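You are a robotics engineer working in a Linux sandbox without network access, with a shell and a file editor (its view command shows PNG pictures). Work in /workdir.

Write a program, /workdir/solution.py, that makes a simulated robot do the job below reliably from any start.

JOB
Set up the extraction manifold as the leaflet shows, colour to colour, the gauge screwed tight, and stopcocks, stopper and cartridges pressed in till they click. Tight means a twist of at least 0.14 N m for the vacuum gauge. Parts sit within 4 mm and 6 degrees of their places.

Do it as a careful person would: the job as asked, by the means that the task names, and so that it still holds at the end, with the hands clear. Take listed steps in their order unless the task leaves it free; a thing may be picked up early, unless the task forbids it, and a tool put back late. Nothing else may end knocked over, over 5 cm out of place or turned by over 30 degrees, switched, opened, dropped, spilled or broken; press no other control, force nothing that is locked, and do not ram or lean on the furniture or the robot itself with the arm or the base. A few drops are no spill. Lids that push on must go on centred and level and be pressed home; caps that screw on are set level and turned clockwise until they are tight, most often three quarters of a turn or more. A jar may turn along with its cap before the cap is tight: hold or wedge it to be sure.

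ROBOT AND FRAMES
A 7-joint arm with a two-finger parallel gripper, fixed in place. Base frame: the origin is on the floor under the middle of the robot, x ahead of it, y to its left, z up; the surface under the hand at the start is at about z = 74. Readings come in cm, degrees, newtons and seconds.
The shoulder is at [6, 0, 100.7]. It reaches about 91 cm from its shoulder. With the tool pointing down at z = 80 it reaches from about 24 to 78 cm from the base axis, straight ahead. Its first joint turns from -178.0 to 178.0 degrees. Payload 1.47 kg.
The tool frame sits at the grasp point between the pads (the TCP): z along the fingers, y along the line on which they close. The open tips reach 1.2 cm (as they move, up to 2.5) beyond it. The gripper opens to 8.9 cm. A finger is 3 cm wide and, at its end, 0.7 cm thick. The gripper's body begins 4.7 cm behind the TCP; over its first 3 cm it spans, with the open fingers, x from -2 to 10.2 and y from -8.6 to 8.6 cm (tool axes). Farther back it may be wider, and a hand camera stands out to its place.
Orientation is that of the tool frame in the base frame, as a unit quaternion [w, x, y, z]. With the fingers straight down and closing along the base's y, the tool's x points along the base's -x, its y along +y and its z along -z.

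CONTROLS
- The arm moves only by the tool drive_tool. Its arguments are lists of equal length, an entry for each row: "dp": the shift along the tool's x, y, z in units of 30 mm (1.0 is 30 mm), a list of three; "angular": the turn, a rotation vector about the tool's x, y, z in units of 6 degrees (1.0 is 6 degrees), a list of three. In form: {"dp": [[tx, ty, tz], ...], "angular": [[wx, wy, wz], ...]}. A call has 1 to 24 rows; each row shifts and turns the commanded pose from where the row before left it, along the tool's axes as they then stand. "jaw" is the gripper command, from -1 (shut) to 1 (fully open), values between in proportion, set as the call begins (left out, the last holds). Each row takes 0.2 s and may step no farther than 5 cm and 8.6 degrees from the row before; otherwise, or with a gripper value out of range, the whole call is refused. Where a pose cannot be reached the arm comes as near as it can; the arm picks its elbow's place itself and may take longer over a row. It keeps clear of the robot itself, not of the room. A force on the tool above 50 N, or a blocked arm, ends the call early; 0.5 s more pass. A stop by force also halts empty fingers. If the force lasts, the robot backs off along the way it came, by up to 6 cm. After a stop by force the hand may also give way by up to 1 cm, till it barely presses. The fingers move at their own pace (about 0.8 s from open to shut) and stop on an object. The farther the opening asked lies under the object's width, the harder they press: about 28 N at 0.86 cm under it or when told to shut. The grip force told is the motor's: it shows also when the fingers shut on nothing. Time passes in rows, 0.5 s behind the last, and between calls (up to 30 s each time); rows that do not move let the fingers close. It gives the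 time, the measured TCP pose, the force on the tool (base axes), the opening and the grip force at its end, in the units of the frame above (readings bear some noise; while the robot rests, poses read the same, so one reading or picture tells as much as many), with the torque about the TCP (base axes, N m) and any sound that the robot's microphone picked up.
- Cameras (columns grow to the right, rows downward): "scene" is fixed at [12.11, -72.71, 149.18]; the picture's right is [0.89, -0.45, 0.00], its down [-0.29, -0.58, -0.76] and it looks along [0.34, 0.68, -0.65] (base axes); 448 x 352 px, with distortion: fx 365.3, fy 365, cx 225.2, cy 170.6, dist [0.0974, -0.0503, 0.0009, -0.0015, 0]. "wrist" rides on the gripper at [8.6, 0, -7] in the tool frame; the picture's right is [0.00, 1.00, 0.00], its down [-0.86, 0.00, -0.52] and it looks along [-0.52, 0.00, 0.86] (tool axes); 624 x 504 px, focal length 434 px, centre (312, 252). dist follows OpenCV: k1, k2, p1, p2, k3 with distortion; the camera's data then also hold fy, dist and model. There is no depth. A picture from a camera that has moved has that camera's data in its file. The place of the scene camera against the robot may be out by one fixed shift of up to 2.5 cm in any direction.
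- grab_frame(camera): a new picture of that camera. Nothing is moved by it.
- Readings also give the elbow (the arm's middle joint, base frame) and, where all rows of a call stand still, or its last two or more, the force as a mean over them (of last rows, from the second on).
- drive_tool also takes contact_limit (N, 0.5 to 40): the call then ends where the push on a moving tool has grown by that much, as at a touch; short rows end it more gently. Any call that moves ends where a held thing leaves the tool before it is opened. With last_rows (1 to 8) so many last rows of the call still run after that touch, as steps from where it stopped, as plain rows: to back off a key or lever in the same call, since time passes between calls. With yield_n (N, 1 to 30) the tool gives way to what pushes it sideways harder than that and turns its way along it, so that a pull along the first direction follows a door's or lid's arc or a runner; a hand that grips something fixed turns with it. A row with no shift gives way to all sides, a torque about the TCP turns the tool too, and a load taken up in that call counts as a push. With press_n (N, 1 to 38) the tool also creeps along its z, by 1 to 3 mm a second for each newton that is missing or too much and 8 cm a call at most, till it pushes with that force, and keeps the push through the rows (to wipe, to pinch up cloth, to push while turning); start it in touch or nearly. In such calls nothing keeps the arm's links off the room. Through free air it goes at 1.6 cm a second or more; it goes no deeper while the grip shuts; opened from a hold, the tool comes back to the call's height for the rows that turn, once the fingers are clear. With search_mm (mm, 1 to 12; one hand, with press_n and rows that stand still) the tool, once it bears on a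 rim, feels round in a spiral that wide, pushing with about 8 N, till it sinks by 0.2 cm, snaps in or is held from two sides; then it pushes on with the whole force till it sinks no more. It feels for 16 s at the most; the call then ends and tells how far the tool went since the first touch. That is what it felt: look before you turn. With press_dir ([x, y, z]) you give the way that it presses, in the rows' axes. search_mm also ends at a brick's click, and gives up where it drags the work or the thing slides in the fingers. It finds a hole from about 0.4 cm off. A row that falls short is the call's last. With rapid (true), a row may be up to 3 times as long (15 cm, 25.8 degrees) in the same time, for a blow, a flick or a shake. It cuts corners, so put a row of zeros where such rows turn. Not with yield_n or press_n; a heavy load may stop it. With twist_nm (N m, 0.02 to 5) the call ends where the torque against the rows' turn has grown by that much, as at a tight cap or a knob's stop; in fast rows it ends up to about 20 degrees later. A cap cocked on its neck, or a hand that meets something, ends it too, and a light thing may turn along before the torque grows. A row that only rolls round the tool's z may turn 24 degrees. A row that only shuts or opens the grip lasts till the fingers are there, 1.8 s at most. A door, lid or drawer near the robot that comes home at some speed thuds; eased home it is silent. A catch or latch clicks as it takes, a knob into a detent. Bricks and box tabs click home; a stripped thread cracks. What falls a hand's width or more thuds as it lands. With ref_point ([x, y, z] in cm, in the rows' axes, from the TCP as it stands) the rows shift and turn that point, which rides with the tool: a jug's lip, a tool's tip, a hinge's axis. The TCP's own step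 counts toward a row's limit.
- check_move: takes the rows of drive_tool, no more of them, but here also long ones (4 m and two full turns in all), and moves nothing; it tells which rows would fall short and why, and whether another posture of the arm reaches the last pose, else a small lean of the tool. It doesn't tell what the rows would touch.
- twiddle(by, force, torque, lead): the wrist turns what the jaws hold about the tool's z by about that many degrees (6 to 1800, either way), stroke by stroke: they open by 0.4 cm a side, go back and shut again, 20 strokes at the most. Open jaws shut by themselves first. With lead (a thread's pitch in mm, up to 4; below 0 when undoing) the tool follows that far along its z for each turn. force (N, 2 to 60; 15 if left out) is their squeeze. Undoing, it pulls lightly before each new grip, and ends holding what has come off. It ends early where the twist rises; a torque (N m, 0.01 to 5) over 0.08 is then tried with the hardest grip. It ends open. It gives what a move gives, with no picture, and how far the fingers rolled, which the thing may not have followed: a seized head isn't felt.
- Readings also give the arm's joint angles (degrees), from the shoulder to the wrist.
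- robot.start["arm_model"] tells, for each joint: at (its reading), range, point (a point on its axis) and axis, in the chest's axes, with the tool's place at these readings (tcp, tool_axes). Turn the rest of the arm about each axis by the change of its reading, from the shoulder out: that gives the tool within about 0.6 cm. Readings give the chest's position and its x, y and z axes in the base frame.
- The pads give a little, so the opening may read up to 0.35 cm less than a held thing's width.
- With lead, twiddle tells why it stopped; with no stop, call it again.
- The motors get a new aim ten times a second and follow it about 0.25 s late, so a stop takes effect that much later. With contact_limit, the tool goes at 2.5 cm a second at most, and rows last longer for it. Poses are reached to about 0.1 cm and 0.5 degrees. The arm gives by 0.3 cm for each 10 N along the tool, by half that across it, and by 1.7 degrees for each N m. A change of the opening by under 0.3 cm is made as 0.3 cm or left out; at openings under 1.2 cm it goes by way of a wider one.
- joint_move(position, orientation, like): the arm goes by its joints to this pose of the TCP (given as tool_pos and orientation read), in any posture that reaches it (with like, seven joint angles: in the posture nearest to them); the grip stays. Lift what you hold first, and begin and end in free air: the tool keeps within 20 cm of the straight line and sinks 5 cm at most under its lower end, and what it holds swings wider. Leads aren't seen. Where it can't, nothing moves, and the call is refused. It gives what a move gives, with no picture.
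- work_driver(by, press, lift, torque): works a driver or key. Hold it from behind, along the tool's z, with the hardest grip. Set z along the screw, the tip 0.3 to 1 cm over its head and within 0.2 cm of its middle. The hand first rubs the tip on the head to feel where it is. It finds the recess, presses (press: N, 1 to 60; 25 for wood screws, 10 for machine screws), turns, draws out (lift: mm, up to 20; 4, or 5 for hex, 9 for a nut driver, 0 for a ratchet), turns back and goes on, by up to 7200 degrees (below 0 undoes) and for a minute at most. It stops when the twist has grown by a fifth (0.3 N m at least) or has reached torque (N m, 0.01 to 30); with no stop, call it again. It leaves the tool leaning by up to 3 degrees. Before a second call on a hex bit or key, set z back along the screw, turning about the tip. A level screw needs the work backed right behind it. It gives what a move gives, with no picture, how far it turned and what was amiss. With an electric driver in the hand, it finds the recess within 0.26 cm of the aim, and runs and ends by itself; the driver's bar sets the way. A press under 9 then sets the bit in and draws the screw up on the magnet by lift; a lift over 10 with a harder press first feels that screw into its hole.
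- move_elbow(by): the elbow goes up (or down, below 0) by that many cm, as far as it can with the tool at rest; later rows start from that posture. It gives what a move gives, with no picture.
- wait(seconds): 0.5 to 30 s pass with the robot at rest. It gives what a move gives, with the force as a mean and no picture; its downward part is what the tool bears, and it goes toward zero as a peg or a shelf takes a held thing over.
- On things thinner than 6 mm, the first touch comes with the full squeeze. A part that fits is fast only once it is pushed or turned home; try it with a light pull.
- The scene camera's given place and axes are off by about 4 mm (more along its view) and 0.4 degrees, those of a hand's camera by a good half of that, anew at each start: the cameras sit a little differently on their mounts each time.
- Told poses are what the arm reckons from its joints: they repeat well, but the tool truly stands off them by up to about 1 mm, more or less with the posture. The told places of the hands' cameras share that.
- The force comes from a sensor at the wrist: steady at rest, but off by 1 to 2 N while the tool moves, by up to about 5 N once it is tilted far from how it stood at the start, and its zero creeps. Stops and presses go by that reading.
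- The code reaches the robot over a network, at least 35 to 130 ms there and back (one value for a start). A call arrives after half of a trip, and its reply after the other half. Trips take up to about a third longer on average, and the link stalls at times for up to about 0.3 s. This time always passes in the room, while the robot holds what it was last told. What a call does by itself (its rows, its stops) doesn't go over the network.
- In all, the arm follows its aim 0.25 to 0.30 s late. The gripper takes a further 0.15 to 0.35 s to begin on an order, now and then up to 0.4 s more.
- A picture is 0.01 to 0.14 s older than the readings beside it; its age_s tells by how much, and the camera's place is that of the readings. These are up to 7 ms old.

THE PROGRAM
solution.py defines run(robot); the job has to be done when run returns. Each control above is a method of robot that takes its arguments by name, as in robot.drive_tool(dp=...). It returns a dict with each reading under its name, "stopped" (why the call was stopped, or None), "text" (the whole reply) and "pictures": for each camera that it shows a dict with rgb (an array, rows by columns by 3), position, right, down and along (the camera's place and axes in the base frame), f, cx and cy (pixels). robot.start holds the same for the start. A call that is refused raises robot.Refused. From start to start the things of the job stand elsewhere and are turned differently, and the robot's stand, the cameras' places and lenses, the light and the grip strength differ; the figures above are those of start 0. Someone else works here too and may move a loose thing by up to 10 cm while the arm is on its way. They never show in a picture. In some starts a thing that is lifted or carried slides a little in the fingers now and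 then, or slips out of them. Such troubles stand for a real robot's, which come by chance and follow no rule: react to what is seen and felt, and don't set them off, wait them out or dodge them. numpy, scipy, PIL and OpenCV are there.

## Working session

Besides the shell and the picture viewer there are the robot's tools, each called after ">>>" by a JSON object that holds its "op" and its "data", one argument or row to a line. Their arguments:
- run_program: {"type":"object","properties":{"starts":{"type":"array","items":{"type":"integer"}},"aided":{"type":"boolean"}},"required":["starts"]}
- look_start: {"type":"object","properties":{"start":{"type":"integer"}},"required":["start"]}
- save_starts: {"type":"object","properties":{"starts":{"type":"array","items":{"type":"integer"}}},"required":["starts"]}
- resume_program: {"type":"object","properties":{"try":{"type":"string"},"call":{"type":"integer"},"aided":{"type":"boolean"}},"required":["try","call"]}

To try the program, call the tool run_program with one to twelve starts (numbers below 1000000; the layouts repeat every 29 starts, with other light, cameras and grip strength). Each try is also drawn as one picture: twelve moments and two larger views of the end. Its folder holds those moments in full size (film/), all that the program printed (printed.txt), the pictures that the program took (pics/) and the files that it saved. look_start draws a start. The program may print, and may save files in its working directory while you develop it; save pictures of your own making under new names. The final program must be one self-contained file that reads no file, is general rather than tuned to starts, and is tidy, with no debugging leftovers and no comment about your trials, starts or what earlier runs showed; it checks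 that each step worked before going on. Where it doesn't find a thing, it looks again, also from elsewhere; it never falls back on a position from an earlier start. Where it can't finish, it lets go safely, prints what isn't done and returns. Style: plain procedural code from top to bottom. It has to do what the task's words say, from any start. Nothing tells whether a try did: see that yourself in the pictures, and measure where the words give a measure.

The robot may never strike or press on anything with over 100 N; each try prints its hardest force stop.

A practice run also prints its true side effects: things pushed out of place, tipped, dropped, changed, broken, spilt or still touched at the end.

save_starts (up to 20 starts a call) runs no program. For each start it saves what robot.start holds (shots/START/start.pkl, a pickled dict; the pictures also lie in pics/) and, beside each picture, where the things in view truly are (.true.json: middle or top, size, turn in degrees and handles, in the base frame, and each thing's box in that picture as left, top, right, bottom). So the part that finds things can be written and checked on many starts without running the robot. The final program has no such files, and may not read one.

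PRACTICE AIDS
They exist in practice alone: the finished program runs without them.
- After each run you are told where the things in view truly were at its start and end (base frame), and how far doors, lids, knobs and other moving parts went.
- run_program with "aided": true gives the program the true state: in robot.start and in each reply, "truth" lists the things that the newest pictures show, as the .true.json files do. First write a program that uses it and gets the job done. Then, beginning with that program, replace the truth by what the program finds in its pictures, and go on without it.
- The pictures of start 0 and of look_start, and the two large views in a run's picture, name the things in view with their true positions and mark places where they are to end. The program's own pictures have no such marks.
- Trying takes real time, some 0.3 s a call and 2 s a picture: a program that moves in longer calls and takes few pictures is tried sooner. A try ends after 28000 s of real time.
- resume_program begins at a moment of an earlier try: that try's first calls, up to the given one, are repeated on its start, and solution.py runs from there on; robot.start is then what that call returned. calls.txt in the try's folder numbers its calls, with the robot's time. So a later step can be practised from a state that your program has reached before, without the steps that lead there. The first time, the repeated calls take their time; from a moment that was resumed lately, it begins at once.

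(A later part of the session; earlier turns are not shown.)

```bash
cd /workdir; cat src/c_vision.py
```

```text
# ---------------------------------------------------------------- pictures

def told_camera(picture):
    return frame(np.array([picture["right"], picture["down"], picture["along"]]).T, picture["position"])


def fingertip(gap):
    """How far the fingers reach beyond the grasp point at this opening."""
    return np.interp(gap, [2.4, 4.0, 6.0, 7.5, 8.9], [2.5, 2.42, 2.15, 1.8, 1.2])


def make_view(picture):
    """A wrist picture with its white balanced, where it was taken, and what the hand hides in it."""
    rgb = picture["rgb"].astype(np.float32)
    lens = np.array([[picture["f"], 0, picture["cx"] - 0.5], [0, picture["f"], picture["cy"] - 0.5], [0, 0, 1]])
    if picture.get("dist") is not None:
        rgb = cv2.undistort(rgb, lens, np.array(picture["dist"], float))
    sample = rgb[::6, ::6].reshape(-1, 3)
    plain = sample[(np.ptp(sample, axis=1) < 0.3 * sample.max(1)) & (sample.min(1) > 40) & (sample.max(1) < 245)]
    if len(plain) > 100:
        rgb /= np.median(plain / plain.mean(1, keepdims=True), axis=0).astype(np.float32)
    tool, rotation = tool_pose(), told_camera(picture)[:3, :3]
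    lever = rotation @ STATE["mount"][:3, :3].T @ STATE["mount"][:3, 3]
    view = dict(rgb=rgb, lens=lens, tool=tool, told=frame(rotation, tool[:3, 3] + lever))
    gap = STATE["reading"]["finger_gap"]
    inner, tip = gap / 2 - 0.2, fingertip(gap)
    hulls = [apply(tool, corners((-1.8, 1.8, side * inner, side * (inner + thick), tip - 5.5, end)))
             for side in (-1, 1) for thick, end in ((1.2, tip + 0.3), (1.9, tip - 0.6), (4.0, tip - 3.0))]
    if STATE["held"]:
        hulls += [apply(tool @ STATE["grip"], corners(box)) for box in BOXES[kind_of(STATE["held"])]]
    view["fingers"] = stack([(tool, (-1.6, 1.6, side * (gap / 2 + 0.1), side * (gap / 2 + 1.3), tip - 6, tip))
                             for side in (-1, 1)])
    view["hidden"] = np.uint8(np.any([shadow(view, points) for points in hulls], axis=0))
    return view


def camera_of(view):
    return view["told"] @ STATE["correction"]


def project(view, points):
    seen = apply(inverse(camera_of(view)), points) @ view["lens"].T
    return (seen[..., :2] / np.maximum(seen[..., 2:], 0.5)).astype(np.float32)


def shadow(view, points):
    """The pixels that the hull of these points covers."""
    hull = cv2.convexHull(np.int32(8 * project(view, points)))
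    return cv2.fillConvexPoly(np.zeros(view["rgb"].shape[:2], np.uint8), hull, 1, shift=3) > 0


def at_height(view, pixel, z):
    """The point at this height that a pixel shows, or None."""
    camera = camera_of(view)
    ray = unit(camera[:3, :3] @ np.linalg.solve(view["lens"], [*pixel, 1.0]))
    return camera[:3, 3] + ray * (z - camera[2, 3]) / ray[2] if ray[2] < -0.4 else None


def layers_of(view):
    """Maps of each colour, brightness, plain ground, dark and white spots; blank where the hand is."""
    if "layers" not in view:
        rgb = cv2.GaussianBlur(view["rgb"], (0, 0), 0.6)
        hue, saturation, _ = cv2.split(cv2.cvtColor(rgb, cv2.COLOR_RGB2HSV))
        vivid = np.clip((saturation - 0.22) / 0.12, 0, 1) * np.clip((np.ptp(rgb, axis=2) - 8) / 6, 0, 1)
        layers = {colour: vivid * np.clip((26 - np.abs(wrap(hue - angle))) / 8, 0, 1)
                  for colour, angle in HUES.items()}
        light = np.log(rgb.mean(2) + 4)
        scale = view["lens"][0, 0] / max(camera_of(view)[2, 3] - TABLE - 2, 12)
        small, large = (np.ones((int(size * scale) | 1,) * 2, np.uint8) for size in (2.4, 5.0))
        coarse = cv2.medianBlur(np.uint8(45 * light[::4, ::4]), int(2 * scale) | 1)
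        usual = cv2.resize(coarse, light.shape[::-1]).astype(np.float32) / 45
        layers.update(light=light, vivid=vivid, pale=np.clip((light - usual - 0.15) / 0.15, -1, 1 - 2 * vivid),
                      plain=np.clip((0.4 - np.abs(light - usual)) / 0.15, 0, 1) * (1 - vivid),
                      dark=cv2.morphologyEx(light, cv2.MORPH_BLACKHAT, small) / 0.9,
                      white=cv2.morphologyEx(light, cv2.MORPH_TOPHAT, large) / 0.8 * (1 - vivid))
        view["layers"] = {key: np.where(view["hidden"] * (key != "vivid"), np.nan, layer).astype(np.float32)
                          for key, layer in layers.items()}
    return view["layers"]


def read(view, layer, points):
    pixels = project(view, points)
    return cv2.remap(layers_of(view)[layer], pixels[..., 0], pixels[..., 1], cv2.INTER_LINEAR, borderValue=np.nan)


# ---------------------------------------------------------------- finding things

def blobs(view, layer, smallest, largest, z):
    """The middles of a layer's blobs that, at this height, have an area in this range."""
    camera, found = camera_of(view), []
    for threshold in (0.5, 0.85):
        _, _, stats, centres = cv2.connectedComponentsWithStats(np.uint8(layers_of(view)[layer] > threshold))
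        for area, centre in zip(stats[1:, 4], centres[1:]):
            point = at_height(view, centre, z) if area > 5 else None
            if point is not None and all(np.linalg.norm(point - other) > 0.3 for other in found):
                depth = (point - camera[:3, 3]) @ camera[:3, 2]
                if smallest < area * (depth / view["lens"][0, 0]) ** 2 < largest:
                    found.append(point)
    return found


def match(views, tests, anchor, floor, guesses):
    """How well the views show a template on this floor, 0 to 1, for each guess (x, y, heading) of its anchor."""
    least, total = np.ones(len(guesses)), np.zeros(len(guesses))
    for layer, points, *rest in tests:
        alive = least > 0.15
        if not alive.any():
            break
        spin, origin = np.exp(1j * np.radians(guesses[alive, 2:])), guesses[alive, :1] + 1j * guesses[alive, 1:2]

        def values(points):
            flat = origin + spin * (points[:, 0] - anchor[0] + 1j * (points[:, 1] - anchor[1]))
            world = np.stack([flat.real, flat.imag, np.broadcast_to(floor + points[:, 2], flat.shape)], -1)
            return np.hstack([read(view, layer, world) for view in views])

        passed = values(points)
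        if layer == "light":
            passed = np.clip(1 + (passed - values(rest[0]) - np.log(rest[1])) / abs(0.5 * np.log(rest[1])), 0, 1)
        elif rest:
            passed = 1 - passed
        share = np.nansum(passed, 1) / np.maximum(np.isfinite(passed).sum(1), 0.9 * len(points))
        least[alive] = np.minimum(least[alive], share)
        total[alive] += share
    return 0.75 * least + 0.25 * total / len(tests)


def best_match(views, tests, anchor, point, leeway, headings):
    """The template's best score and frame with its anchor near this point."""
    steps, floor = np.linspace(-1, 1, 5), point[2] - anchor[2]
    guesses = spots(point[0] + leeway * steps, point[1] + leeway * steps, headings)
    spread = np.array([leeway / 2, leeway / 2, headings[1] - headings[0]])
    for _ in range(3):
        scores = match(views, tests, anchor, floor, guesses)
        best = guesses[scores.argmax()]
        if scores.max() < 0.25:
            break
        near = (scores > scores.max() - 0.02) & (np.abs(guesses - best) <= 2 * spread).all(1)
        best = guesses[near].mean(0)
        guesses, spread = best + spots(steps, steps, steps) * spread, spread / 2
    return scores.max(), level((best[0], best[1], floor), best[2]) @ shift((-anchor[0], -anchor[1], 0))


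def find(views, name, near=None, floor=TABLE, least=0.55):
    """The likeliest poses of a thing in the views, best first. What is known as another thing is left out."""
    others, found = opaque(name, *riders_of(name), *bases_of(name)), []
    for (layer, smallest, largest, anchor, leeway), tests, own in templates(name):
        doubtful = lying(own) and floor > TABLE or kind_of(name) == "tube"    # its pale ends may not show
        tests = tests[:2] if doubtful else tests
        points = np.vstack([test[1] for test in tests])
        step = np.clip(25 / np.linalg.norm((points - anchor)[:, :2], axis=1).max(), 2, 10)
        for view in views:
            for point in blobs(view, layer, smallest, largest, floor + anchor[2]):
                if near is not None and np.linalg.norm((point - near)[:2]) > MOVED + np.hypot(*anchor[:2]):
                    continue
                eye = camera_of(view)[:3, 3]
                if doubtful and floor != max(floors(point)):
                    continue
                if not in_sight(others, eye, [point + 1.3 * unit(point - eye) * (name == "gauge")]).all():
                    continue
                score, pose = best_match([view], tests, anchor, point, leeway, np.arange(0, 360, step))
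                if score < least:
                    continue
                scores, point = [score], apply(pose, anchor)
                for other in views:
                    if (other is not view and np.isfinite(read(other, "light", apply(pose, points)[None])).all()
                            and in_sight(others, camera_of(other)[:3, 3], [point]).all()):
                        scores.append(best_match([other], tests, anchor, point, 0.3,
                                                 heading(pose[:3, 0]) + step * np.arange(-1, 2))[0])
                if np.mean(scores) > least:
                    found += [((sum(scores) + 0.5) / (len(scores) + 1) + 0.2 * score, turned(pose, anchor, spin) @ own)
                              for spin in (0, 180)[:1 + doubtful]]
    STATE["found"] = found  #DBG
    poses = []
    for _, pose in sorted(found, key=lambda one: -one[0]):
        if all(apart(pose, better) > 1.5 for better in poses):
            poses.append(pose)
    return poses[:3]


def find_leaflet(views):
    """The leaflet stands behind the tank; its lower edge is a long white line on the table."""
    along = np.linspace(-20, 20, 15)
    tests = [("light", spots(along, 0.5, 0.9), spots(along, -1.2, 0), 1.3),
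             ("light", spots([-20, -19, 19, 20], 0.6, 1.0), spots([-22.5, -23.5, 22.5, 23.5], 0, 0), 1.3)]
    tank = THINGS["tank"]
    tries = [best_match(views, tests, (0, 0, 0), apply(tank, (x, y, 0)), 2.0,
                        heading(tank[:3, 0]) + np.arange(-24, 25, 3))
             for x in range(-15, 16, 5) for y in range(10, 41, 5)]
    score, pose = max(tries, key=lambda one: one[0])
    return [pose] if score > 0.55 else []


# ---------------------------------------------------------------- measuring things

def outline(form, sizes, eye):
    """Points on a form's edges as seen from the eye, the way the edge runs there, and the way out."""
    spokes = circle(0, 0, 1, 24)
    around = np.cross(Z, spokes)
    if form == "ring":
        shown = slice(None, None, 1 if sizes[0] > 0.6 else 2) if unit(eye)[2] > 0.25 else slice(0)
        return sizes[0] * spokes[shown], around[shown], spokes[shown]
    if form == "plate":
        length, width = sizes
        long = spots(np.arange(1 - length, length - 0.9, 0.5), [-width, width], 0)
        short = spots([-length, length], np.arange(1 - width, width - 0.9, 0.5), 0)
        outward = np.r_[np.sign(long * Y), np.sign(short * X)]
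        return np.r_[long, short], np.cross(Z, outward), outward
    low, high, radius = sizes
    graze = radius / max(np.hypot(*eye[:2]), radius)
    facing = spokes @ way(heading(eye)) - graze
    sides = np.array([way(heading(eye) + side * np.degrees(np.arccos(graze))) for side in (-1, 1)])
    heights = np.linspace(low + 0.08 + 0.2 * (form == "pin"), high - 0.08, max(3, int((high - low) / 0.25)))
    pieces = [(radius * sides + Z * z, np.array([Z, Z]), sides) for z in heights]
    ends = {"sides": [], "pin": [(low, -1, 0.12)]}.get(form, [(low, -1, radius), (high, 1, radius)])
    for z, up, rim in ends:
        shown = facing < -0.2 if form != "sleeve" and (eye[2] - z) * up > 0 else facing > 0.2
        shown &= (rim > 0.3) | (np.abs(facing) > 0.7) & (np.arange(24) % (1 if form == "pin" else 2) == 0)
        pieces.append((rim * spokes[shown] + Z * z, around[shown], up * Z + spokes[shown] * (form != "sleeve")))
    return [np.concatenate(column) for column in zip(*pieces)]


def behind_body(points, eye, low, radius):
    """Which points a part's own round body hides from the eye, all in the part's frame."""
    rays = points[:, None] + unit(eye - points)[:, None] * np.arange(0.1, 3, 0.15)[:, None]
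    return ((np.hypot(rays[..., 0], rays[..., 1]) < radius - 0.04) & (rays[..., 2] > low) & (rays[..., 2] < 0)).any(1)


def trace(view, name, shape, pose, reach):
    """Look across each edge: its points in sight, their normals, how far off and how sharp it is, and which show."""
    eye, pieces = camera_of(view)[:3, 3], []
    for form, place, sizes, weights in shape:
        here = pose @ place
        points, runs, outward = outline(form, sizes, apply(inverse(here), eye))
        pieces.append([apply(here, points + 0.05 * step) for step in (0, runs, outward)]
                      + [np.tile(weights, (len(points), 1)), np.full(len(points), 5.0 if form == "plate" else 1.0)])
    points, ahead, outside, weights, stretch = [np.concatenate(column) for column in zip(*pieces)]
    if kind_of(name) in PARTS:
        radius, body, _ = PARTS[kind_of(name)]
        free = ~behind_body(apply(inverse(pose), points), apply(inverse(pose), eye), -body, radius)
        points, ahead, outside, weights, stretch = [one[free] for one in (points, ahead, outside, weights, stretch)]
    if len(points) == 0:
        return points, np.zeros((0, 2)), np.zeros(0), np.zeros(0), np.zeros(0, bool)
    pixels = project(view, points)
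    runs = unit(project(view, ahead) - pixels)
    normals = runs[:, ::-1] * [1, -1]
    normals *= np.sign(np.sum(normals * (project(view, outside) - pixels), 1, keepdims=True))
    steps = np.arange(-reach - 3, reach + 3.1, 0.5)
    across = pixels[:, None] + steps[:, None] * normals[:, None]
    profile = 0
    for along in np.linspace(-1, 1, 5):
        grid = (across + (along * stretch[:, None] * runs)[:, None]).astype(np.float32)
        profile += cv2.remap(view["rgb"], grid[..., 0], grid[..., 1], cv2.INTER_LINEAR,
                             borderMode=cv2.BORDER_REPLICATE) / 5
    fall = -2 * gaussian_filter1d(np.einsum("nsc,nc->ns", profile, weights), 1.6, order=1)
    rows = np.arange(len(points))
    peak = 5 + (fall / (1 + (steps / (1.5 * reach)) ** 2))[:, 5:-5].argmax(1)
    before, top, after = fall[rows, peak - 1], fall[rows, peak], fall[rows, peak + 1]
    offset = steps[peak] + np.clip(0.25 * (before - after) / np.minimum(before - 2 * top + after, -1e-6), -1, 1)
    sharp = np.clip((top * np.sqrt(stretch) - 1.2) / 3, 0, 1) * (np.abs(steps[peak]) <= reach)
    grid = across[:, [len(steps) // 2 - 4, len(steps) // 2 + 4]].astype(np.float32)
    shown = ~cv2.remap(view["hidden"] * np.uint8(name != STATE["held"]), grid[..., 0], grid[..., 1],
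                       cv2.INTER_NEAREST, borderValue=1).any(1)
    shown &= in_sight(view["fingers"] if name == STATE["held"] else opaque(name, *["brass"] * (name == "tank")),
                      eye, points)
    return points[shown], normals[shown], offset[shown], sharp[shown], shown


def fit(views, name, prior, axes, spread, reaches=(8, 5, 3, 2, 2), calibrate=False):
    """Move a thing till its edges lie on those in the views; gives its pose and the share that then fits.

    spread tells how far off the prior may be: along the three axes, then in turns about them.
    To calibrate, the camera's correction is fitted as well.
    """
    spread = np.r_[spread[:3], np.radians(spread[3:]), [0.4] * 3, np.radians([0.4] * 3)]
    shape = edges(name)
    count, change, pose, share = 12 if calibrate else 6, np.zeros(12), prior, 0.0
    for reach in reaches:
        slopes, offsets, sharps, whole = [], [], [], 0
        for view in views:
            points, normals, offset, sharp, shown = trace(view, name, shape, pose, reach)
            camera = camera_of(view)
            seen = apply(inverse(camera), points)
            pull = np.c_[normals, -np.sum(normals * seen[:, :2], 1) / seen[:, 2]] * view["lens"][0, 0] / seen[:, 2:]
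            world = pull @ camera[:3, :3].T
            slopes.append(np.c_[world @ axes, np.cross(points - pose[:3, 3], world) @ axes,
                                -pull, -np.cross(seen, pull)][:, :count])
            offsets.append(offset)
            sharps.append(sharp)
            whole += len(shown) * (kind_of(name) in PARTS and lying(pose) and name != STATE["held"])
        slope, offset, sharp = np.vstack(slopes), np.concatenate(offsets), np.concatenate(sharps)
        if len(offset) < 10:
            return prior, 0.0
        stiffness, step = np.diag(spread[:count] ** -2.0), np.zeros(count)
        for tolerance in np.geomspace(reach, max(0.6, reach / 4), 6):
            weight = sharp / (1 + ((offset - slope @ step) / tolerance) ** 2) ** 2
            step = np.linalg.solve(slope.T * weight @ slope + stiffness,
                                   slope.T * weight @ offset - stiffness @ change[:count])
        share = np.sum(sharp * (np.abs(offset - slope @ step) < 1.0)) / max(len(offset), 0.8 * whole)
        change[:count] += step
        pose = frame(cv2.Rodrigues(axes @ change[3:6])[0] @ prior[:3, :3], prior[:3, 3] + axes @ change[:3])
        if calibrate:
            STATE["correction"] = frame(cv2.Rodrigues(change[9:])[0], change[6:9])
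    return pose, share


def handle_score(view, name, pose):
    """How much white a stopcock's knob, hub and handle cover in the view, less what else they cover."""
    def rod(place, low, high, radius):
        return shadow(view, apply(pose @ place, np.r_[circle(0, low, radius, 16), circle(0, high, radius, 16)]))

    layers, across = layers_of(view), shift(-1.95 * Z) @ turn(Y, 90)
    body, knob = rod(np.eye(4), -3.0, 0, 0.6), rod(across, -0.8, -0.5, 0.34)
    handle = rod(across, 0.5, 0.95, 0.34) | rod(shift(1.08 * X), -2.55, -0.9, 0.15)
    front, back = (handle, knob) if apply(inverse(pose), camera_of(view)[:3, 3])[0] > 0 else (knob, handle)
    return np.nansum(1 - 2 * layers["vivid"][front & body]) + np.nansum(layers["pale"][(front | back) & ~body])


def handle_side(views, name, pose):
    """A stopcock's pose, spun about its axis so that its handle is where the views show it."""
    return max((pose @ turn(Z, spin) for spin in range(0, 360, 10)),
               key=lambda guess: sum(handle_score(view, name, guess) for view in views))


def freedoms(tool, name, pose):
    """The axes along and about which a thing may be off this pose, by how much, and other poses it may have."""
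    kind, held = kind_of(name), name == STATE["held"]
    if held and kind in PARTS:
        aside, along = unit(np.cross(tool[:3, 1], pose[:3, 2])), pose[:3, 2]
        tilts = (1, 0.5) if abs(tool[:3, 2] @ along) > 0.95 else (4, 0.5 if kind == "cartridge" else 1.5)
        return (np.array([aside, np.cross(along, aside), along]).T, (0.06, 0.05, 0.4, *tilts, 15),
                [pose @ shift(Z * slid) for slid in (-0.3, 0.3, -0.6)])
    if held:
        return tool[:3, :3], (0.5, 0.2, 0.5, 2, 8, 2), [shift(-Z * slid) @ pose for slid in (0.4, 0.8)]
    if kind in PARTS and lying(pose):
        return (site(pose)[:3, :3], (0.5, 0.5, 0.06, 15, 0.2, 10),
                [pose @ shift(Z * along) for along in (-0.4, 0.4)]
                + [turned(pose, (0, 0, -PARTS[kind][1] / 2), angle) for angle in (-14, 14, 180)])
    return (np.eye(3), (0.5, 0.5, 0.08, 0.3, 0.3, 15 if kind in PARTS else 3),
            [turned(pose, GAUGE_PORT, side * angle) for angle in range(2, 32, 2) for side in (-1, 1)
             if kind == "tank"])


def refit(views, name, pose):
    """Fit a thing from this pose and from others round it; if that is poor, let it lean as well."""
    held = name == STATE["held"]
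    pose = pose if held else at_rest(name, pose)
    axes, spread, others = freedoms(views[0]["tool"], name, pose)
    fitted, share = pose, 0.0
    for prior in [pose] + others:
        fitted, share = max((fitted, share), fit(views, name, prior, axes, spread), key=lambda one: one[1])
        if share > 0.75:
            break
    if kind_of(name) == "stopcock" and not held and ON.get(name) != "lid":
        fitted, share = fit(views, name, at_rest(name, handle_side(views, name, fitted)), axes, spread, (4, 3, 2, 2))
    if 0.2 < share < 0.65 and kind_of(name) in PARTS and lying(pose) and not held:
        leaning, more = fit(views, name, fitted, axes, np.maximum(spread, (0, 0, 0.4, 0, 6, 0)))
        lowest = min(apply(leaning - fitted, [(0, 0, 0), (0, 0, -PARTS[kind_of(name)][1])])[:, 2])
        if more > share + 0.15 and lowest > -0.12:
            note(f"leaning {share:.2f}")  #DBG
            fitted, share = leaning, more
    note(f"measure {name} {share:.2f} d{((fitted - pose)[:3, 3] @ axes).round(2)} r{(pose[:3, :3] @ turn_between(pose, fitted) @ axes).round(1)} at {fitted[:3, 3].round(2)}")  #DBG
    return fitted, share


def measure(views, name, guesses=(), least=0.45):
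    """Make a thing's pose exact from its edges; tells whether enough of them were found."""
    fitted, share = max((refit(views, name, pose) for pose in guesses or [THINGS[name]]), key=lambda one: one[1])
    if name == STATE["held"] or name in ON and kind_of(name) in PARTS:    # it is hemmed in, and dim
        least -= 0.17
    if share > least:
        move_to(name, fitted)
        if name == STATE["held"]:
            STATE["grip"] = inverse(views[0]["tool"]) @ fitted
    return share > least


# ---------------------------------------------------------------- clearance

def stack(boxes):
    """Boxes, each with its pose, as arrays of rotations, middles and half sizes."""
    boxes = [(pose, np.reshape(box, (3, 2))) for pose, box in boxes]
    return (np.reshape([pose[:3, :3] for pose, _ in boxes], (-1, 3, 3)),
            np.reshape([apply(pose, box.mean(1)) for pose, box in boxes], (-1, 1, 3)),
            np.reshape([np.ptp(box, axis=1) / 2 for _, box in boxes], (-1, 1, 3)))


def distances(boxes, points):
    """Each point's distance from the nearest box, below zero inside it."""
    rotations, middles, halves = boxes
    beyond = np.abs((points - middles) @ rotations) - halves
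    return (np.linalg.norm(np.maximum(beyond, 0), axis=2) + np.minimum(beyond.max(2), 0)).min(0, initial=99)


def in_sight(boxes, eye, points):
    """Which points no box hides from the eye."""
    rotations, middles, halves = boxes
    start, rays = (eye - middles) @ rotations, (np.asarray(points) - eye) @ rotations + 1e-9
    faces = np.array([(-halves - start) / rays, (halves - start) / rays])
    entry, leave = faces.min(0).max(2), faces.max(0).min(2)
    return ~((entry < leave) & (entry < 0.997) & (leave > 0)).any(0)


def hand_points(gap):
    """Points all over the hand in the tool frame, each with the room that it needs."""
    tip, half = fingertip(gap), gap / 2
    fingers = np.vstack([spots(np.linspace(-1.6, 1.6, 5), [half, half + 0.7], tip - np.array([0, 0.8, 1.8, 3])),
                         spots([-0.8, 0, 0.8], half + 1.3, tip - np.array([0.9, 1.8, 3]))])
    knuckle = 5.0 + 0.36 * gap
    body = np.vstack([spots([-1.4, 1.4], [half + 0.4, half + 2.0], tip - 4.2),
                      spots([-1.4, 1.4], (half + 2.0 + knuckle) / 2, tip - 5.8),
                      spots([-1.6, 1.6], knuckle, [-5.2, -7.5]),
                      spots([-2.0, 0.6, 3.2], [1.2, 3.0, 4.8], [-5.2, -7.6, -10, -12.5, -15]),
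                      spots(-5.1, 1.2, [-8.8, -11.6]), spots([5.5, 8.2, 10.5], 1.0, [-6.9, -9.5])])
    points = np.r_[fingers, body]
    room = np.r_[np.full(len(fingers), ARM["berth"]), np.full(len(body), 1.0)]
    return np.r_[points, points * (1, -1, 1)], np.r_[room, room]


def arm_points(joints):
    """Balls that cover the wrist and the forearm: their middles and radii."""
    tool, points, axes = forward(joints)
    forearm = unit(points[3] - points[5])
    balls = [(apply(tool, (0, 0, z)), 5.0) for z in (-17, -21, -25, -28)]
    balls += [(points[5] + forearm * back + axes[5] * side, 5.2) for back in (0, 6, 12) for side in (-4.5, 0, 4.5)]
    balls += [(points[5] + forearm * back, 7.5) for back in (18, 24, 30)]
    return [np.array(column) for column in zip(*balls)]


def load_points(name):
    """Points all over a thing's boxes, in its own frame."""
    return np.vstack([spots(*[np.linspace(low, high, 2 + int((high - low) / 2.5))
                              for low, high in np.reshape(box, (3, 2))]) for box in BOXES[kind_of(name)]])


def surroundings(*leave_out):
    return stack([(pose, box) for name, pose in THINGS.items() if name not in (*leave_out, STATE["held"])
                  for box in BOXES[kind_of(name)]])


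def opaque(*leave_out):
    return surroundings("tank", "table's end", *leave_out)


def room_for(boxes, points, needs=0.0, low=False):
    """The room left round these points. For work low down, the table counts only where they meet it."""
    over_table = np.min(points[:, 2] - TABLE + 0.2 - needs)
    return min(np.min(distances(boxes, points) - needs), over_table * (20 if low else 1))


def clearance(boxes, pose, gap, load=None, joints=None, low=False):
    """The room left round hand, arm and load with the tool at this pose; -9 if it cannot go there."""
    points, needs = hand_points(gap)
    room = room_for(boxes, apply(pose, points), needs, low)
    if load is not None:
        room = min(room, room_for(boxes, apply(pose, load)))
    if joints is None and room > -1:
        joints = posture(pose)
    return -9.0 if joints is None else min(room, room_for(boxes, *arm_points(joints)))
```

```bash
cd /workdir; cat src/d_motion.py
```

```text
# ---------------------------------------------------------------- moving

OPEN = 3.0    # with this much room all round, the arm may swing by its joints
WIDE = 8.88   # the jaws' full opening
STILL = [[0.0, 0.0, 0.0]]


def note(text):  #DBG
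    STATE.setdefault("log", []).append(f"{STATE.get('calls', 0)} t{STATE['reading']['t']:.0f} {text}")  #DBG
    if "robot" in STATE: open("log.txt", "a").write(STATE["log"][-1] + "\n")  #DBG
  #DBG
  #DBG
def order(control, **arguments):
    """Give the robot an order, listen for a click, and notice if the load has slipped out."""
    try:
        reply = STATE["reading"] = getattr(STATE["robot"], control)(**arguments)
    except STATE["robot"].Refused as refusal:
        raise ValueError(f"a move was refused: {refusal}") from None
    STATE["calls"] = STATE.get("calls", 0) + 1  #DBG
    if reply.get("stopped") or reply.get("heard"): note(f"{control}: {str(reply.get('stopped'))[:60]} heard {reply.get('heard')} F{reply['ft_force']} at {reply['tool_pos']}")  #DBG
    STATE["clicked"] |= "snap" in str(reply.get("heard"))
    name = STATE["held"]
    if name:
        THINGS[name] = tool_pose() @ STATE["grip"]
        if reply["finger_gap"] < 0.5 or "left the tool" in str(reply["stopped"]):
            STATE["held"] = None
            mark_fallen(name, True)
            raise RuntimeError(f"the {name} slipped out of the fingers")
    return reply


def set_jaws(gap):
    if abs(gap - STATE["reading"]["finger_gap"]) > 0.25:
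        order("drive_tool", dp=STILL, angular=STILL, jaw=float(np.clip(2 * gap / WIDE - 1, -1, 1)))


def follow(poses, **options):
    """Drive the tool through these poses, one for each row; tells whether it got to the end."""
    for first in range(0, len(poses), 24):
        chain = [tool_pose()] + poses[first:first + 24]
        steps = [inverse(a) @ b for a, b in zip(chain, chain[1:])]
        if order("drive_tool", dp=[(step[:3, 3] / 3).tolist() for step in steps],
                 angular=[(turn_between(np.eye(4), step) / 6).tolist() for step in steps], **options)["stopped"]:
            return False
    return True


def line(start, end, step):
    spin = turn_between(start, end)
    count = int(max(apart(start, end) / step, np.linalg.norm(spin) / 5)) + 1
    return [shift((end - start)[:3, 3] * share) @ start @ turn(spin, share)
            for share in np.arange(1, count + 1) / count]


def glide(goal, step=1.5, **options):
    return follow(line(tool_pose(), goal, step), **options)


def settle(goal, point=(0, 0, 2)):
    """Go to a pose nearby and correct it till this point of the tool is truly there."""
    for _ in range(3):
        if not glide(goal, 0.5, contact_limit=6):
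            return False
        if np.linalg.norm(apply(tool_pose(), point) - apply(goal, point)) < 0.05:
            break
    return True


def room_at(boxes, pose, joints=None):
    """The room left round the hand as it is now, and round what it holds."""
    load = apply(STATE["grip"], load_points(STATE["held"])) if STATE["held"] else None
    return clearance(boxes, pose, STATE["reading"]["finger_gap"], load, joints)


def way_out(boxes, pose):
    """The nearest pose in the open to which a straight line leads from here, or the roomiest such."""
    first = room_at(boxes, pose)
    inward, back = -way(bearing(pose[:3, 3])[0]), -pose[:3, 2]
    ends = [(min(first, OPEN), 0, pose)]
    for cost, direction in enumerate([Z, Z + back, back, Z + inward, Z + 3 * inward] * int(first < OPEN)):
        for length in range(1, 25):
            end = shift(unit(direction) * length) @ pose
            room = room_at(boxes, end)
            if room < min(first, 0.3) - 0.3 or room == -9 and length > 2:
                break
            ends.append((min(room, OPEN), -length - 2 * cost, end))
            if room >= OPEN:
                break
    return max(ends, key=lambda end: end[:2])[2]


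def raised(pose, height):
    """The posture for this pose higher up, and as much nearer the robot as the arm needs; or None."""
    inward = -way(bearing(pose[:3, 3])[0])
    options = (posture(shift(Z * height + inward * nearer) @ pose) for nearer in (0, 3, 6, 10, 15, 20, -5))
    return next((joints for joints in options if joints is not None), None)


def swing(start, end):
    """The postures on the way from one to the other, a few degrees apart."""
    return np.linspace(start, end, 2 + int(np.degrees(np.abs(end - start).max()) / 3))[1:]


def explore(start, end, is_clear):
    """Grow two trees of clear postures at random till they meet; gives the postures between their roots."""
    random, room = np.random.default_rng(0), np.radians([20, 35, 15, 35, 40, 40, 30])
    low = np.maximum(np.minimum(start, end) - room, ARM["limits"][:, 0] + 0.1)
    high = np.minimum(np.maximum(start, end) + room, ARM["limits"][:, 1] - 0.1)
    trees = [[start]], [[end]]
    for attempt in range(1500):
        target = random.uniform(low, high)
        for tree, steps in zip(trees[::(-1) ** attempt], (4, 99)):
            branch = min(tree, key=lambda branch: np.linalg.norm(branch[-1] - target))
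            reached = list(itertools.takewhile(is_clear, swing(branch[-1], target)[:steps]))
            if not reached:
                break
            target = reached[-1]
            tree.append(branch + [target])
        if np.allclose(trees[0][-1][-1], trees[1][-1][-1]):
            return trees[0][-1][1:] + trees[1][-1][-2:0:-1]
    raise RuntimeError("there is no clear way for the arm")


def plan_swings(boxes, goal):
    """Poses and postures that lead clear of everything from the present one to the goal."""
    here, start, end = tool_pose(), joint_angles(), posture(goal)
    ends = [(start, room_at(boxes, here, start)), (end, room_at(boxes, goal, end))]

    def is_clear(joints):
        offs = [np.degrees(np.abs(joints - one).max()) for one, _ in ends]
        needed = min(OPEN - 1, *[room - 0.4 + off / 30 for off, (_, room) in zip(offs, ends)])
        return room_at(boxes, forward(joints)[0], joints) > needed and mast_room(joints) > -3

    def joined(*stops):
        return all(stop is not None for stop in stops) and all(
            is_clear(joints) for a, b in zip(stops, stops[1:]) for joints in swing(a, b))

    def routes():
        yield []
        for extra in (2, 6, 12):
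            over = [raised(pose, max(here[2, 3], goal[2, 3]) + extra - pose[2, 3]) for pose in (here, goal)]
            yield from (over[:1], over[1:], over)

    stops = next((route for route in routes() if joined(start, *route, end)), None)
    if stops is None:
        stops, rest = [], explore(start, end, is_clear) + [end]
        while len(rest) > 1:
            last = next((i for i in range(len(rest))[::-1] if joined(([start] + stops)[-1], rest[i])), 0)
            stops, rest = stops + rest[:-1][last:last + 1], rest[last + 1:]
        note(f"way explored {len(stops)}")  #DBG
    return [(forward(stop)[0], stop) for stop in stops] + [(goal, end)]


def travel(goal):
    """Go out into the open, swing over, and come in to the goal along a straight line."""
    boxes = surroundings()
    if room_at(boxes, goal) < -0.5:
        raise RuntimeError("there is no room for the hand")
    near = apart(tool_pose(), goal) < 16 and np.linalg.norm(turn_between(tool_pose(), goal)) < 20
    needed = min(1.0, room_at(boxes, tool_pose(), joint_angles()) - 0.2, room_at(boxes, goal) - 0.2)
    if not (near and all(room_at(boxes, pose) > needed for pose in line(tool_pose(), goal, 1.5))):
        out = way_out(boxes, tool_pose())
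        if apart(out, tool_pose()) > 0.5 and not glide(out, contact_limit=12):
            raise RuntimeError("the hand met something on its way out")
        for pose, joints in plan_swings(boxes, way_out(boxes, goal)):
            try:
                arrived = not order("joint_move", position=pose[:3, 3].tolist(), orientation=quaternion(pose),
                                    like=np.degrees(joints).tolist())["stopped"]
            except ValueError as error:
                note(f"refused {str(error)[:150]}")  #DBG
                path = [forward(step)[0] for step in swing(joint_angles(), joints)[:-1]] + [pose]
                arrived = follow([part for a, b in zip([tool_pose()] + path, path) for part in line(a, b, 3)])
            if not arrived:
                raise RuntimeError("the arm was stopped on its way")
    guard = {"contact_limit": 8} if room_at(boxes, goal) < OPEN else {}
    if apart(tool_pose(), goal) > 0.3 and not glide(goal, **guard):
        raise RuntimeError("the hand met something on its way in")
```

```bash
cd /workdir; cat src/e_looking.py src/f_planning.py
```

```text
# ---------------------------------------------------------------- looking

SURVEYED = ["lid", "rack", "tank", "leaflet", "cartridge stand", "tube stand", "stopcock stand",
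            *[f"{colour} {kind}" for kind in ("cartridge", "stopcock") for colour in HUES],
            "gauge", "gauge stand", "stopper"]


def look():
    order("wait", seconds=0.5)
    picture = STATE["robot"].grab_frame(camera="wrist")["pictures"]["wrist"]
    STATE["calls"] += 1  #DBG
    pickle.dump(dict(picture={k: v for k, v in picture.items() if k != "rgb"}, things=THINGS, on=ON, done=DONE, reading={k: v for k, v in STATE["reading"].items() if k not in ("pictures", "truth", "text")}, state={k: v for k, v in STATE.items() if k not in ("robot", "reading", "log", "found")}), open(f"v{STATE['calls']:04d}.pkl", "wb"))  #DBG
    return make_view(picture)


def viewpoint(point, distance, orientation, above):
    """The tool pose that shows a point this many degrees above the middle of the picture."""
    camera = orientation @ STATE["mount"]
    sight = camera[:3, :3] @ [0, -np.sin(np.radians(above)), np.cos(np.radians(above))]
    return shift(point - distance * sight - camera[:3, 3]) @ orientation


def look_at(name, point, distance, tilts=(0, 15, -15, 30), turns=(0, 45, -45, 90, -90)):
    """A view of a point of this thing from above, as near to the first choices as there is room for."""
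    boxes, blinds = surroundings(), surroundings(name, *riders_of(name), *bases_of(name))
    if STATE["held"]:
        poses = [viewpoint(point, distance + more, turn(Z, spin) @ frame(tool_pose()[:3, :3]), 24)
                 for more in (0, 5, 10, 15) for spin in (0, 30, -30, 60, -60, 90, -90, 135, -135, 180)]
    else:
        poses = [viewpoint(point, distance + more, hand(bearing(point)[0] + spin, 25 + tilt), 6)
                 for more in (0, 4, 8, 14) for tilt in tilts for spin in turns]
    for margin in (1.0, -9.0):
        for pose in poses:
            sight = np.linspace(point + 2 * Z, (pose @ STATE["mount"])[:3, 3], 30)
            if distances(blinds, sight).min() > margin and room_at(boxes, pose) > 1.5 and (
                    STATE["held"] or clearance(boxes, pose, WIDE) > 1.5):
                travel(pose)
                if not STATE["held"]:
                    set_jaws(WIDE)
                return look()
    raise RuntimeError(f"there is no place from which to see the {name}")


def overview(angle, outer):
    """A view from high up over the table's outer or inner half at this bearing."""
    orientation = hand(angle, 45 if outer else 20)
    eye = ARM["points"][0] * (1, 1, 0) + way(angle) * (55 if outer else 50) + Z * (TABLE + 41)
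    travel(shift(eye - apply(orientation, STATE["mount"][:3, 3])) @ orientation)
    if not STATE["held"]:
        set_jaws(WIDE)
    return look()


def survey(offset):
    """Views of the whole table; the tank, which stands in its middle, tells how far it goes each way."""
    views = [overview(angle + offset, outer) for outer, angle in
             ((0, 46), (0, 23), (0, 0), (1, 0), (1, 23), (1, 46))]
    tanks = [THINGS["tank"]] if "tank" in THINGS else find(views, "tank")
    facing = heading(tanks[0][:3, 1]) if tanks else 23.0
    left = [angle + offset for angle in (69, 92) if angle + offset < min(facing + 72, 97)]
    right = [angle + offset for angle in (-23, -46, -69) if angle + offset > facing - 66]
    stations = ([(1, angle) for angle in left] + [(0, angle) for angle in left[::-1] + right]
                + [(1, angle) for angle in right[::-1] if angle > facing - 52])
    return views + [overview(angle, outer) for outer, angle in stations]


def sightings(views, name, anywhere=False, least=0.55):
    """Where the views may show a thing. One that is part of a stack is found by the stack's plainest member."""
    if name == "leaflet":
        return find_leaflet(views) if "tank" in THINGS else []
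    if name not in THINGS:
        return find(views, name)
    root = ([name] + bases_of(name))[-1]
    mark = next((one for one in ("lid", "rack", "gauge") if root == "tank" and one in DONE), root)
    old, poses = THINGS[mark], []
    heights = [TABLE if mark == root else old[2, 3] - PARTS["gauge"][2] * (mark == "gauge")]
    if mark == root and kind_of(mark) in PARTS and (anywhere or old[2, 3] > TABLE + 2):
        heights = floors()
    for floor in heights:
        for pose in find(views, mark, None if anywhere else middle(mark), floor, least):
            if mark in ("gauge", "gauge stand") and not lying(pose):
                pose = level(pose[:3, 3], heading(old[:3, 0]))
            elif mark in HOLES and pose[:3, 0] @ old[:3, 0] < 0:
                pose = pose @ turn(Z, 180)
            poses.append(pose @ inverse(old) @ THINGS[name])
    return poses


def notice(views, known):
    """Measure what is close to a lying part. Someone may have moved others: note those now plainly elsewhere."""
    around, loose = apply(THINGS[known], load_points(known)), lying(THINGS[known])
    for name in SURVEYED:
        if name in THINGS and name not in (known, "leaflet", "tank", STATE["held"], *ON):
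            moved = [pose for pose in sightings(views, name, least=0.8)[:1] if apart(pose, THINGS[name]) > 1.5]
            close = loose and distances(stack([(THINGS[name], BOXES[kind_of(name)][0])]), around).min() < 2.5
            if (moved or close) and not measure(views, name, least=0.6) and moved and measure(views, name, moved, 0.65):
                print(f"The {name} has been moved.")


def inspect(name):
    """Take a close look at a thing and measure it; tells whether it was there."""
    kind = kind_of(name)
    if kind in ("tank", "brass"):
        point, distance = ((3, 0, 11), 29) if kind == "tank" else (GAUGE_PORT, 20)
        views = [look_at(name, apply(THINGS[name], point), distance)]
    elif kind in PARTS and kind != "gauge" and name in ON:
        views = [look_at(name, THINGS[name][:3, 3] - 2 * Z, 20, (30, -25, 15, 40))]
    else:
        views = [look_at(name, middle(name), 22 if kind in PARTS else 28)]
    found = name in ON and measure(views, name) or measure(views, name, sightings(views, name) + [THINGS[name]])
    notice(views, name)
    return found


def locate(name):
    """Make a thing's pose exact. Where it has gone, look farther and farther afield."""
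    if inspect(name):
        return
    if name in ON and name != "brass":
        locate(ON[name])
        if inspect(name):
            return
        mark_fallen(name, False)
    root = ([name] + bases_of(name))[-1]
    for offset in (None, 11, -5):
        note(f"searching {name} {offset}")  #DBG
        views = [look_at(name, middle(name), 34)] if offset is None else survey(offset)
        for pose in sightings(views, name, anywhere=True):
            move_to(root, pose @ inverse(THINGS[name]) @ THINGS[root])
            if inspect(name):
                return
    raise RuntimeError(f"the {name} is not to be found")


def take_stock():
    """Find everything on the table, and the free places between the things."""
    for offset in (0, 11, -5):
        views = survey(offset)
        for name in [name for name in SURVEYED if name not in THINGS]:
            for pose in sightings(views, name)[:1]:
                THINGS[name] = pose
                if name == "tank":
                    THINGS["brass"], ON["brass"] = pose, "tank"
        missing = [name for name in SURVEYED if name not in (*THINGS, "leaflet", "gauge stand", "cartridge stand")]
        if not missing:
            break
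    else:
        raise RuntimeError("not found: " + ", ".join(missing))
    if "gauge stand" in THINGS:
        THINGS["gauge stand"] = level(THINGS["gauge stand"][:3, 3], heading(THINGS["stopcock stand"][:3, 0]))
    points = np.vstack([apply(THINGS[name], corners(BOXES[kind_of(name)][0])) for name in THINGS])
    THINGS["table's end"] = THINGS["tank"] @ shift(X * (apply(inverse(THINGS["tank"]), points)[:, 0].max() + 12))
    hull = cv2.convexHull(np.float32(points[:, :2]))
    grid = spots(np.arange(-30, 80, 3.0), np.arange(-70, 80, 3.0), TABLE)
    STATE["spots"] = np.array([spot for spot in grid if 34 < bearing(spot)[1] < 66
                               and cv2.pointPolygonTest(hull, spot[:2].tolist(), True) > 4])


def calibrate():
    """Work out how the camera truly sits on the hand, from several views of one row of holes."""
    name = "stopcock stand"
    for _ in range(3):
        STATE["correction"] = np.eye(4)
        locate(name)
        views = [look_at(name, middle(name), 22, (tilt, tilt / 2, 0), (spin, 0.7 * spin, 0.4 * spin))
                 for spin, tilt in ((0, -25), (70, -15), (110, 15), (0, 25), (-70, -15), (-110, 15))]
        pose, share = fit(views, name, level(THINGS[name][:3, 3] * (1, 1, 0) + Z * TABLE, heading(THINGS[name][:3, 0])),
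                          np.eye(3), (1, 1, 0.1, 0.3, 0.3, 3), (16, 12, 8, 5, 3, 2, 2), calibrate=True)
        note(f"calibrate {share:.2f} {pose[:3, 3].round(2)} {STATE['correction'][:3, 3].round(2)}")  #DBG
        if share > 0.75:
            move_to(name, pose)
            return
    raise RuntimeError("the camera could not be calibrated")


def read_tubes():
    """Tell from the coloured bands which tube stands in which hole."""
    stand, places = "tube stand", HOLES["tube stand"][0]
    for tilts in ((30, 40, 20), (-25, -15), (20, 10)):
        locate(stand)
        point = THINGS[stand][:3, 3] + 8 * Z
        across = wrap(2 * (heading(THINGS[stand][:3, 1]) - bearing(point)[0])) / 2
        view = look_at(stand, point, 26, tilts, (across, across / 2, 0))
        bands = apply(THINGS[stand], spots(places, 0, (7.8, 8.4, 9.0)))
        bands += 0.8 * unit((camera_of(view)[:3, 3] - bands) * (1, 1, 0))
        shown = {colour: np.nan_to_num(read(view, colour, bands.reshape(5, 3, 3))).mean(1) for colour in HUES}
        colours = max(itertools.permutations(HUES), key=lambda row: sum(shown[row[i]][i] for i in range(5)))
        note(f"tubes {colours} {[round(float(shown[c][i]), 2) for i, c in enumerate(colours)]}")  #DBG
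        if all(shown[colour][i] > 0.5 for i, colour in enumerate(colours)):
            for colour, x in zip(colours, places):
                THINGS[f"{colour} tube"], ON[f"{colour} tube"] = THINGS[stand] @ shift((x, 0, 10.5)), stand
            return
    raise RuntimeError("the tubes' colours could not be read")


# ---------------------------------------------------------------- choosing how to hold and where to put

FROM_ABOVE = {"tube": 2.0, "gauge": 1.9, "stopcock": 0.7}    # how far the fingers come down a standing part
FROM_BEHIND = {"tube": 2.5, "gauge": 1.4, "stopcock": 0.4, "stopper": 0.45, "cartridge": 2.9}    # and a lying one
FINS = {"rack": (11.3, 4.0, 2.8, 2.8), "lid": (6.6, 4.4, 1.25, 2.2)}    # height, length, grip on faces and on ends
LOOSE = 0.9    # how far the jaws open to let go


def depth_in(name, base):
    return SEATS[kind_of(name), kind_of(base)][1] if base else 0.0


def holding(point, orientation, width, cost, fitting):
    """A hold that has the fingers' lowest part at this point. A fitting one lets the part be put in its seat."""
    corner = 1.6 * np.sign(np.round(orientation[2, 0], 2))
    return dict(tool=shift(point) @ orientation @ shift((corner, 0, -fingertip(width))),
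                width=width, cost=cost, fitting=fitting)


def holds(name):
    """The ways to take a thing as it now rests, in the frame of its site, the plainest first."""
    kind, pose = kind_of(name), THINGS[name]
    if kind in FINS:
        top, length, on_faces, on_ends = FINS[kind]
        return [holding(Z * (top - grip), hand(angle + side, pitch), width, cost + abs(pitch) / 15, True)
                for pitch in (0, 12, 24, 36, 48, -12, -24) for side in (0, 180)
                for angle, width, grip, cost in ((90, 1.2, on_faces, 0), (0, length, on_ends, 2))]
    radius, body, length = PARTS[kind]
    if not lying(pose):
        pitches, asides = {"tube": ((0, 10, 20, -10), (0, 0.5, -0.5)), "gauge": ((0, 20, 40, -20), (0,))}.get(
            kind, ((0,), (0,)))
        return [holding(-Z * FROM_ABOVE[kind] + way(angle) * aside, hand(angle, pitch), 2 * radius,
                        abs(pitch) / 5 + abs(aside) / 2 + abs(wrap(angle - 180)) / 40 * (kind == "stopcock"), True)
                for pitch in pitches for aside in asides for angle in range(0, 360, 15)] * (kind in FROM_ABOVE)
    low = -Z * (LYING[kind][0] - max(0.1, radius - 1) - 0.1 * (pose[2, 3] > TABLE + 2.5))
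    found = [holding(X * FROM_BEHIND[kind] + low, hand(0, pitch), 2 * radius, abs(pitch - 60) / 5, True)
             for pitch in ((60, 52, 66, 45) if body > 4 else (60, 66, 54))]
    across = 2.05 if kind == "stopcock" and abs(pose[2, 0]) < 0.6 else 2 * radius
    waist = {"stopcock": 2.0, "cartridge": 3.6}.get(kind, body / 2)
    for angle, pitch in itertools.product(range(0, 360, 15), (0, 10, 20, 40, 55, -10, -20, -27, -35)):
        sine, cosine = np.abs(way(angle)[1::-1])
        endwise = length * sine + across * cosine < (across + 3.2 * sine) / max(cosine, 0.01)
        width = length * sine + across * cosine if endwise else (across + 3.2 * sine) / cosine
        cost = abs(pitch) / 20 + 12 * sine * cosine + 3 * endwise
        insets = (0, 1.1, -1.1) if pitch == 0 else (0.2 * np.sign(pitch), 11 / pitch, 21 / pitch)
        alongs = (0,) if endwise or body < 3 else (0, 1, -1) if body < 4 else (0, 1.2, -1.2, 2.2, -2.2)
        found += [holding(X * (length / 2 if endwise else waist + along) + low - inset * way(angle), hand(angle, pitch),
                          width, cost + abs(along) + abs(inset), False)
                  for inset in insets for along in alongs if width < 8]
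    return found


def effort(boxes, pose, gap, away):
    """How awkward it is for the hand to be at this pose and to draw away from it; infinite if it cannot."""
    room = np.inf
    for share in (0, 1, 0.5, 0.2):
        room = min(room, clearance(boxes, shift(away * share) @ pose, gap, low=True))
        if room < -0.05:
            return np.inf
    *_, twist, bend, roll = np.degrees(posture(pose))
    strain = (abs(twist) + abs(roll)) / 120 + np.clip((35 - bend) / 20, 0, 2)
    return 3 * max(0, 0.6 - room) + 0.5 * max(0, 2 - room) + strain


def rate(boxes, pose, hold):
    """The hold on a thing at this pose, with the opening and the way in that suit it best, and its whole cost."""
    tool, best = site(pose) @ hold["tool"], dict(hold, cost=np.inf)
    if clearance(boxes, tool, hold["width"] + 0.6, low=True) < -0.05:
        return best
    failures = sum(apart(tool, old) < 0.8 and np.linalg.norm(turn_between(tool, old)) < 5 for old in STATE["failed"])
    for slant, (play, extra) in itertools.product((0, 1, 9), ((1.4, 0), (0.9, 1), (0.6, 2))):
        cost = hold["cost"] + 5 * failures + extra + min(slant, 2)
        if best["cost"] > cost + 1:
            away, opening = 5 * unit(Z - slant * tool[:3, 2]), min(hold["width"] + play, WIDE)
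            cost += effort(boxes, tool, opening, away)
            if cost < best["cost"]:
                best = dict(hold, cost=cost, opening=opening, away=away)
    return best


def rank(boxes, pose, options, margin):
    """The holds that come within this margin of the best, rated and in order."""
    rated, least = [], np.inf
    for hold in sorted(options, key=lambda hold: hold["cost"]):
        if hold["cost"] < least + margin:
            rated.append(rate(boxes, pose, hold))
            least = min(least, rated[-1]["cost"])
    return sorted(rated, key=lambda hold: hold["cost"])


def best_seat(name, grip, width, base):
    """The seat in this base that is easiest to reach with this grip: its cost and its pose there."""
    upright_only = base == home_of(name) and kind_of(name) in ("gauge", "stopcock")
    if base not in THINGS or (kind_of(name), kind_of(base)) not in SEATS or upright_only and grip[2, 2] > -0.99:
        return np.inf, None
    boxes, away = surroundings(name), Z * (depth_in(name, base) + 4)
    return min(((effort(boxes, THINGS[base] @ seat @ inverse(grip), width + LOOSE, away), seat)
                for seat in seats(name, base)), key=lambda one: one[0], default=(np.inf, None))


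def best_spot(name, grip, width, rest, next_hold):
    """A free place on the table for a thing that rested like this, where the next hold on it comes easy."""
    boxes, load, best = surroundings(name), load_points(name), (np.inf, None)
    centre = corners(BOXES[kind_of(name)][0]).mean(0)
    here = apply(rest, centre) * (1, 1, 0)
    places = STATE["spots"] * (1, 1, 0)
    costs = (np.linalg.norm(places - here, axis=1) / 40
             + np.maximum(0, 5 - distances(boxes, STATE["spots"] + Z)) / 2)
    for first, spot in sorted(zip(costs, places), key=lambda one: one[0])[:60]:
        for spin in range(0, 360, 30):
            pose = level(spot, bearing(spot)[0] + spin - heading(site(rest)[:3, 0])) @ shift(-here) @ rest
            if first + 1 < best[0] and distances(boxes, apply(pose, load)).min() > 1.5:
                cost = first + effort(boxes, site(pose) @ next_hold["tool"], next_hold["width"] + 1.4, 5 * Z)
                if cost < best[0]:
                    cost += effort(boxes, pose @ inverse(grip), width + LOOSE, 5 * Z)
                    best = min(best, (cost, pose), key=lambda one: one[0])
    return best


def best_move(name, aside):
    """The cost of the best hold on a thing, that hold, the base to take it to and its pose there."""
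    pose, options = THINGS[name], holds(name)
    boxes = surroundings(name) if kind_of(name) in PARTS else surroundings()
    fitting = rank(boxes, pose, [hold for hold in options if hold["fitting"]], 6)
    best, home = (np.inf, None, None, None), home_of(name)
    for detour, base in ((0, home), (4, f"{kind_of(name)} stand"), (10, None)):
        stays = base == ON.get(name, "") and (base != home or kind_of(name) == "stopcock")
        if best[0] < detour or stays or base is None and name in ON or base and aside:
            continue
        ranked = fitting if base or kind_of(name) in FINS else rank(
            boxes, pose, [hold for hold in options if not hold["fitting"]], 0)
        for tried, hold in enumerate(ranked):
            if detour + hold["cost"] >= best[0] or best[0] < np.inf and tried > (12 if base else 1):
                break
            grip = inverse(site(pose) @ hold["tool"]) @ pose
            cost, seat = (best_seat(name, grip, hold["width"], base) if base
                          else best_spot(name, grip, hold["width"], pose, options[0]))
            best = min(best, (detour + hold["cost"] + cost, hold, base, seat), key=lambda one: one[0])
    return best


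def plan(name, aside=False):
    """The next move of a thing, or one that only sets it aside: hold, base (None for the table) and pose there."""
    for ease, berth in ((1, 0.15), (0, 0.15), (0, -0.25)):
        ARM.update(ease=ease, berth=berth)
        cost, hold, base, seat = best_move(name, aside)
        if cost < np.inf:
            note(f"plan {name} -> {base} cost {cost:.1f} ease {ease} berth {berth} hold {hold['cost']:.1f} w{hold['width']:.1f} pitch {np.degrees(np.arcsin(hold['tool'][2, 0])):.0f} head {heading(hold['tool'][:3, 0]):.0f} seat {seat[:3, 3].round(1)} {heading(site(seat)[:3, 0]):.0f}")  #DBG
            ARM["ease"] -= 0.2    # leeway for the small corrections that come on the way
            return hold, base, seat
    return None


def neighbours(name):
    """The other parts that lie close to a thing, the nearest first."""
    around = apply(THINGS[name], load_points(name))
    gaps = {other: distances(stack([(pose, BOXES[kind_of(other)][0])]), around).min()
            for other, pose in THINGS.items() if other != name and lying(pose)}
    return [other for other in sorted(gaps, key=gaps.get) if gaps[other] < 5]
```

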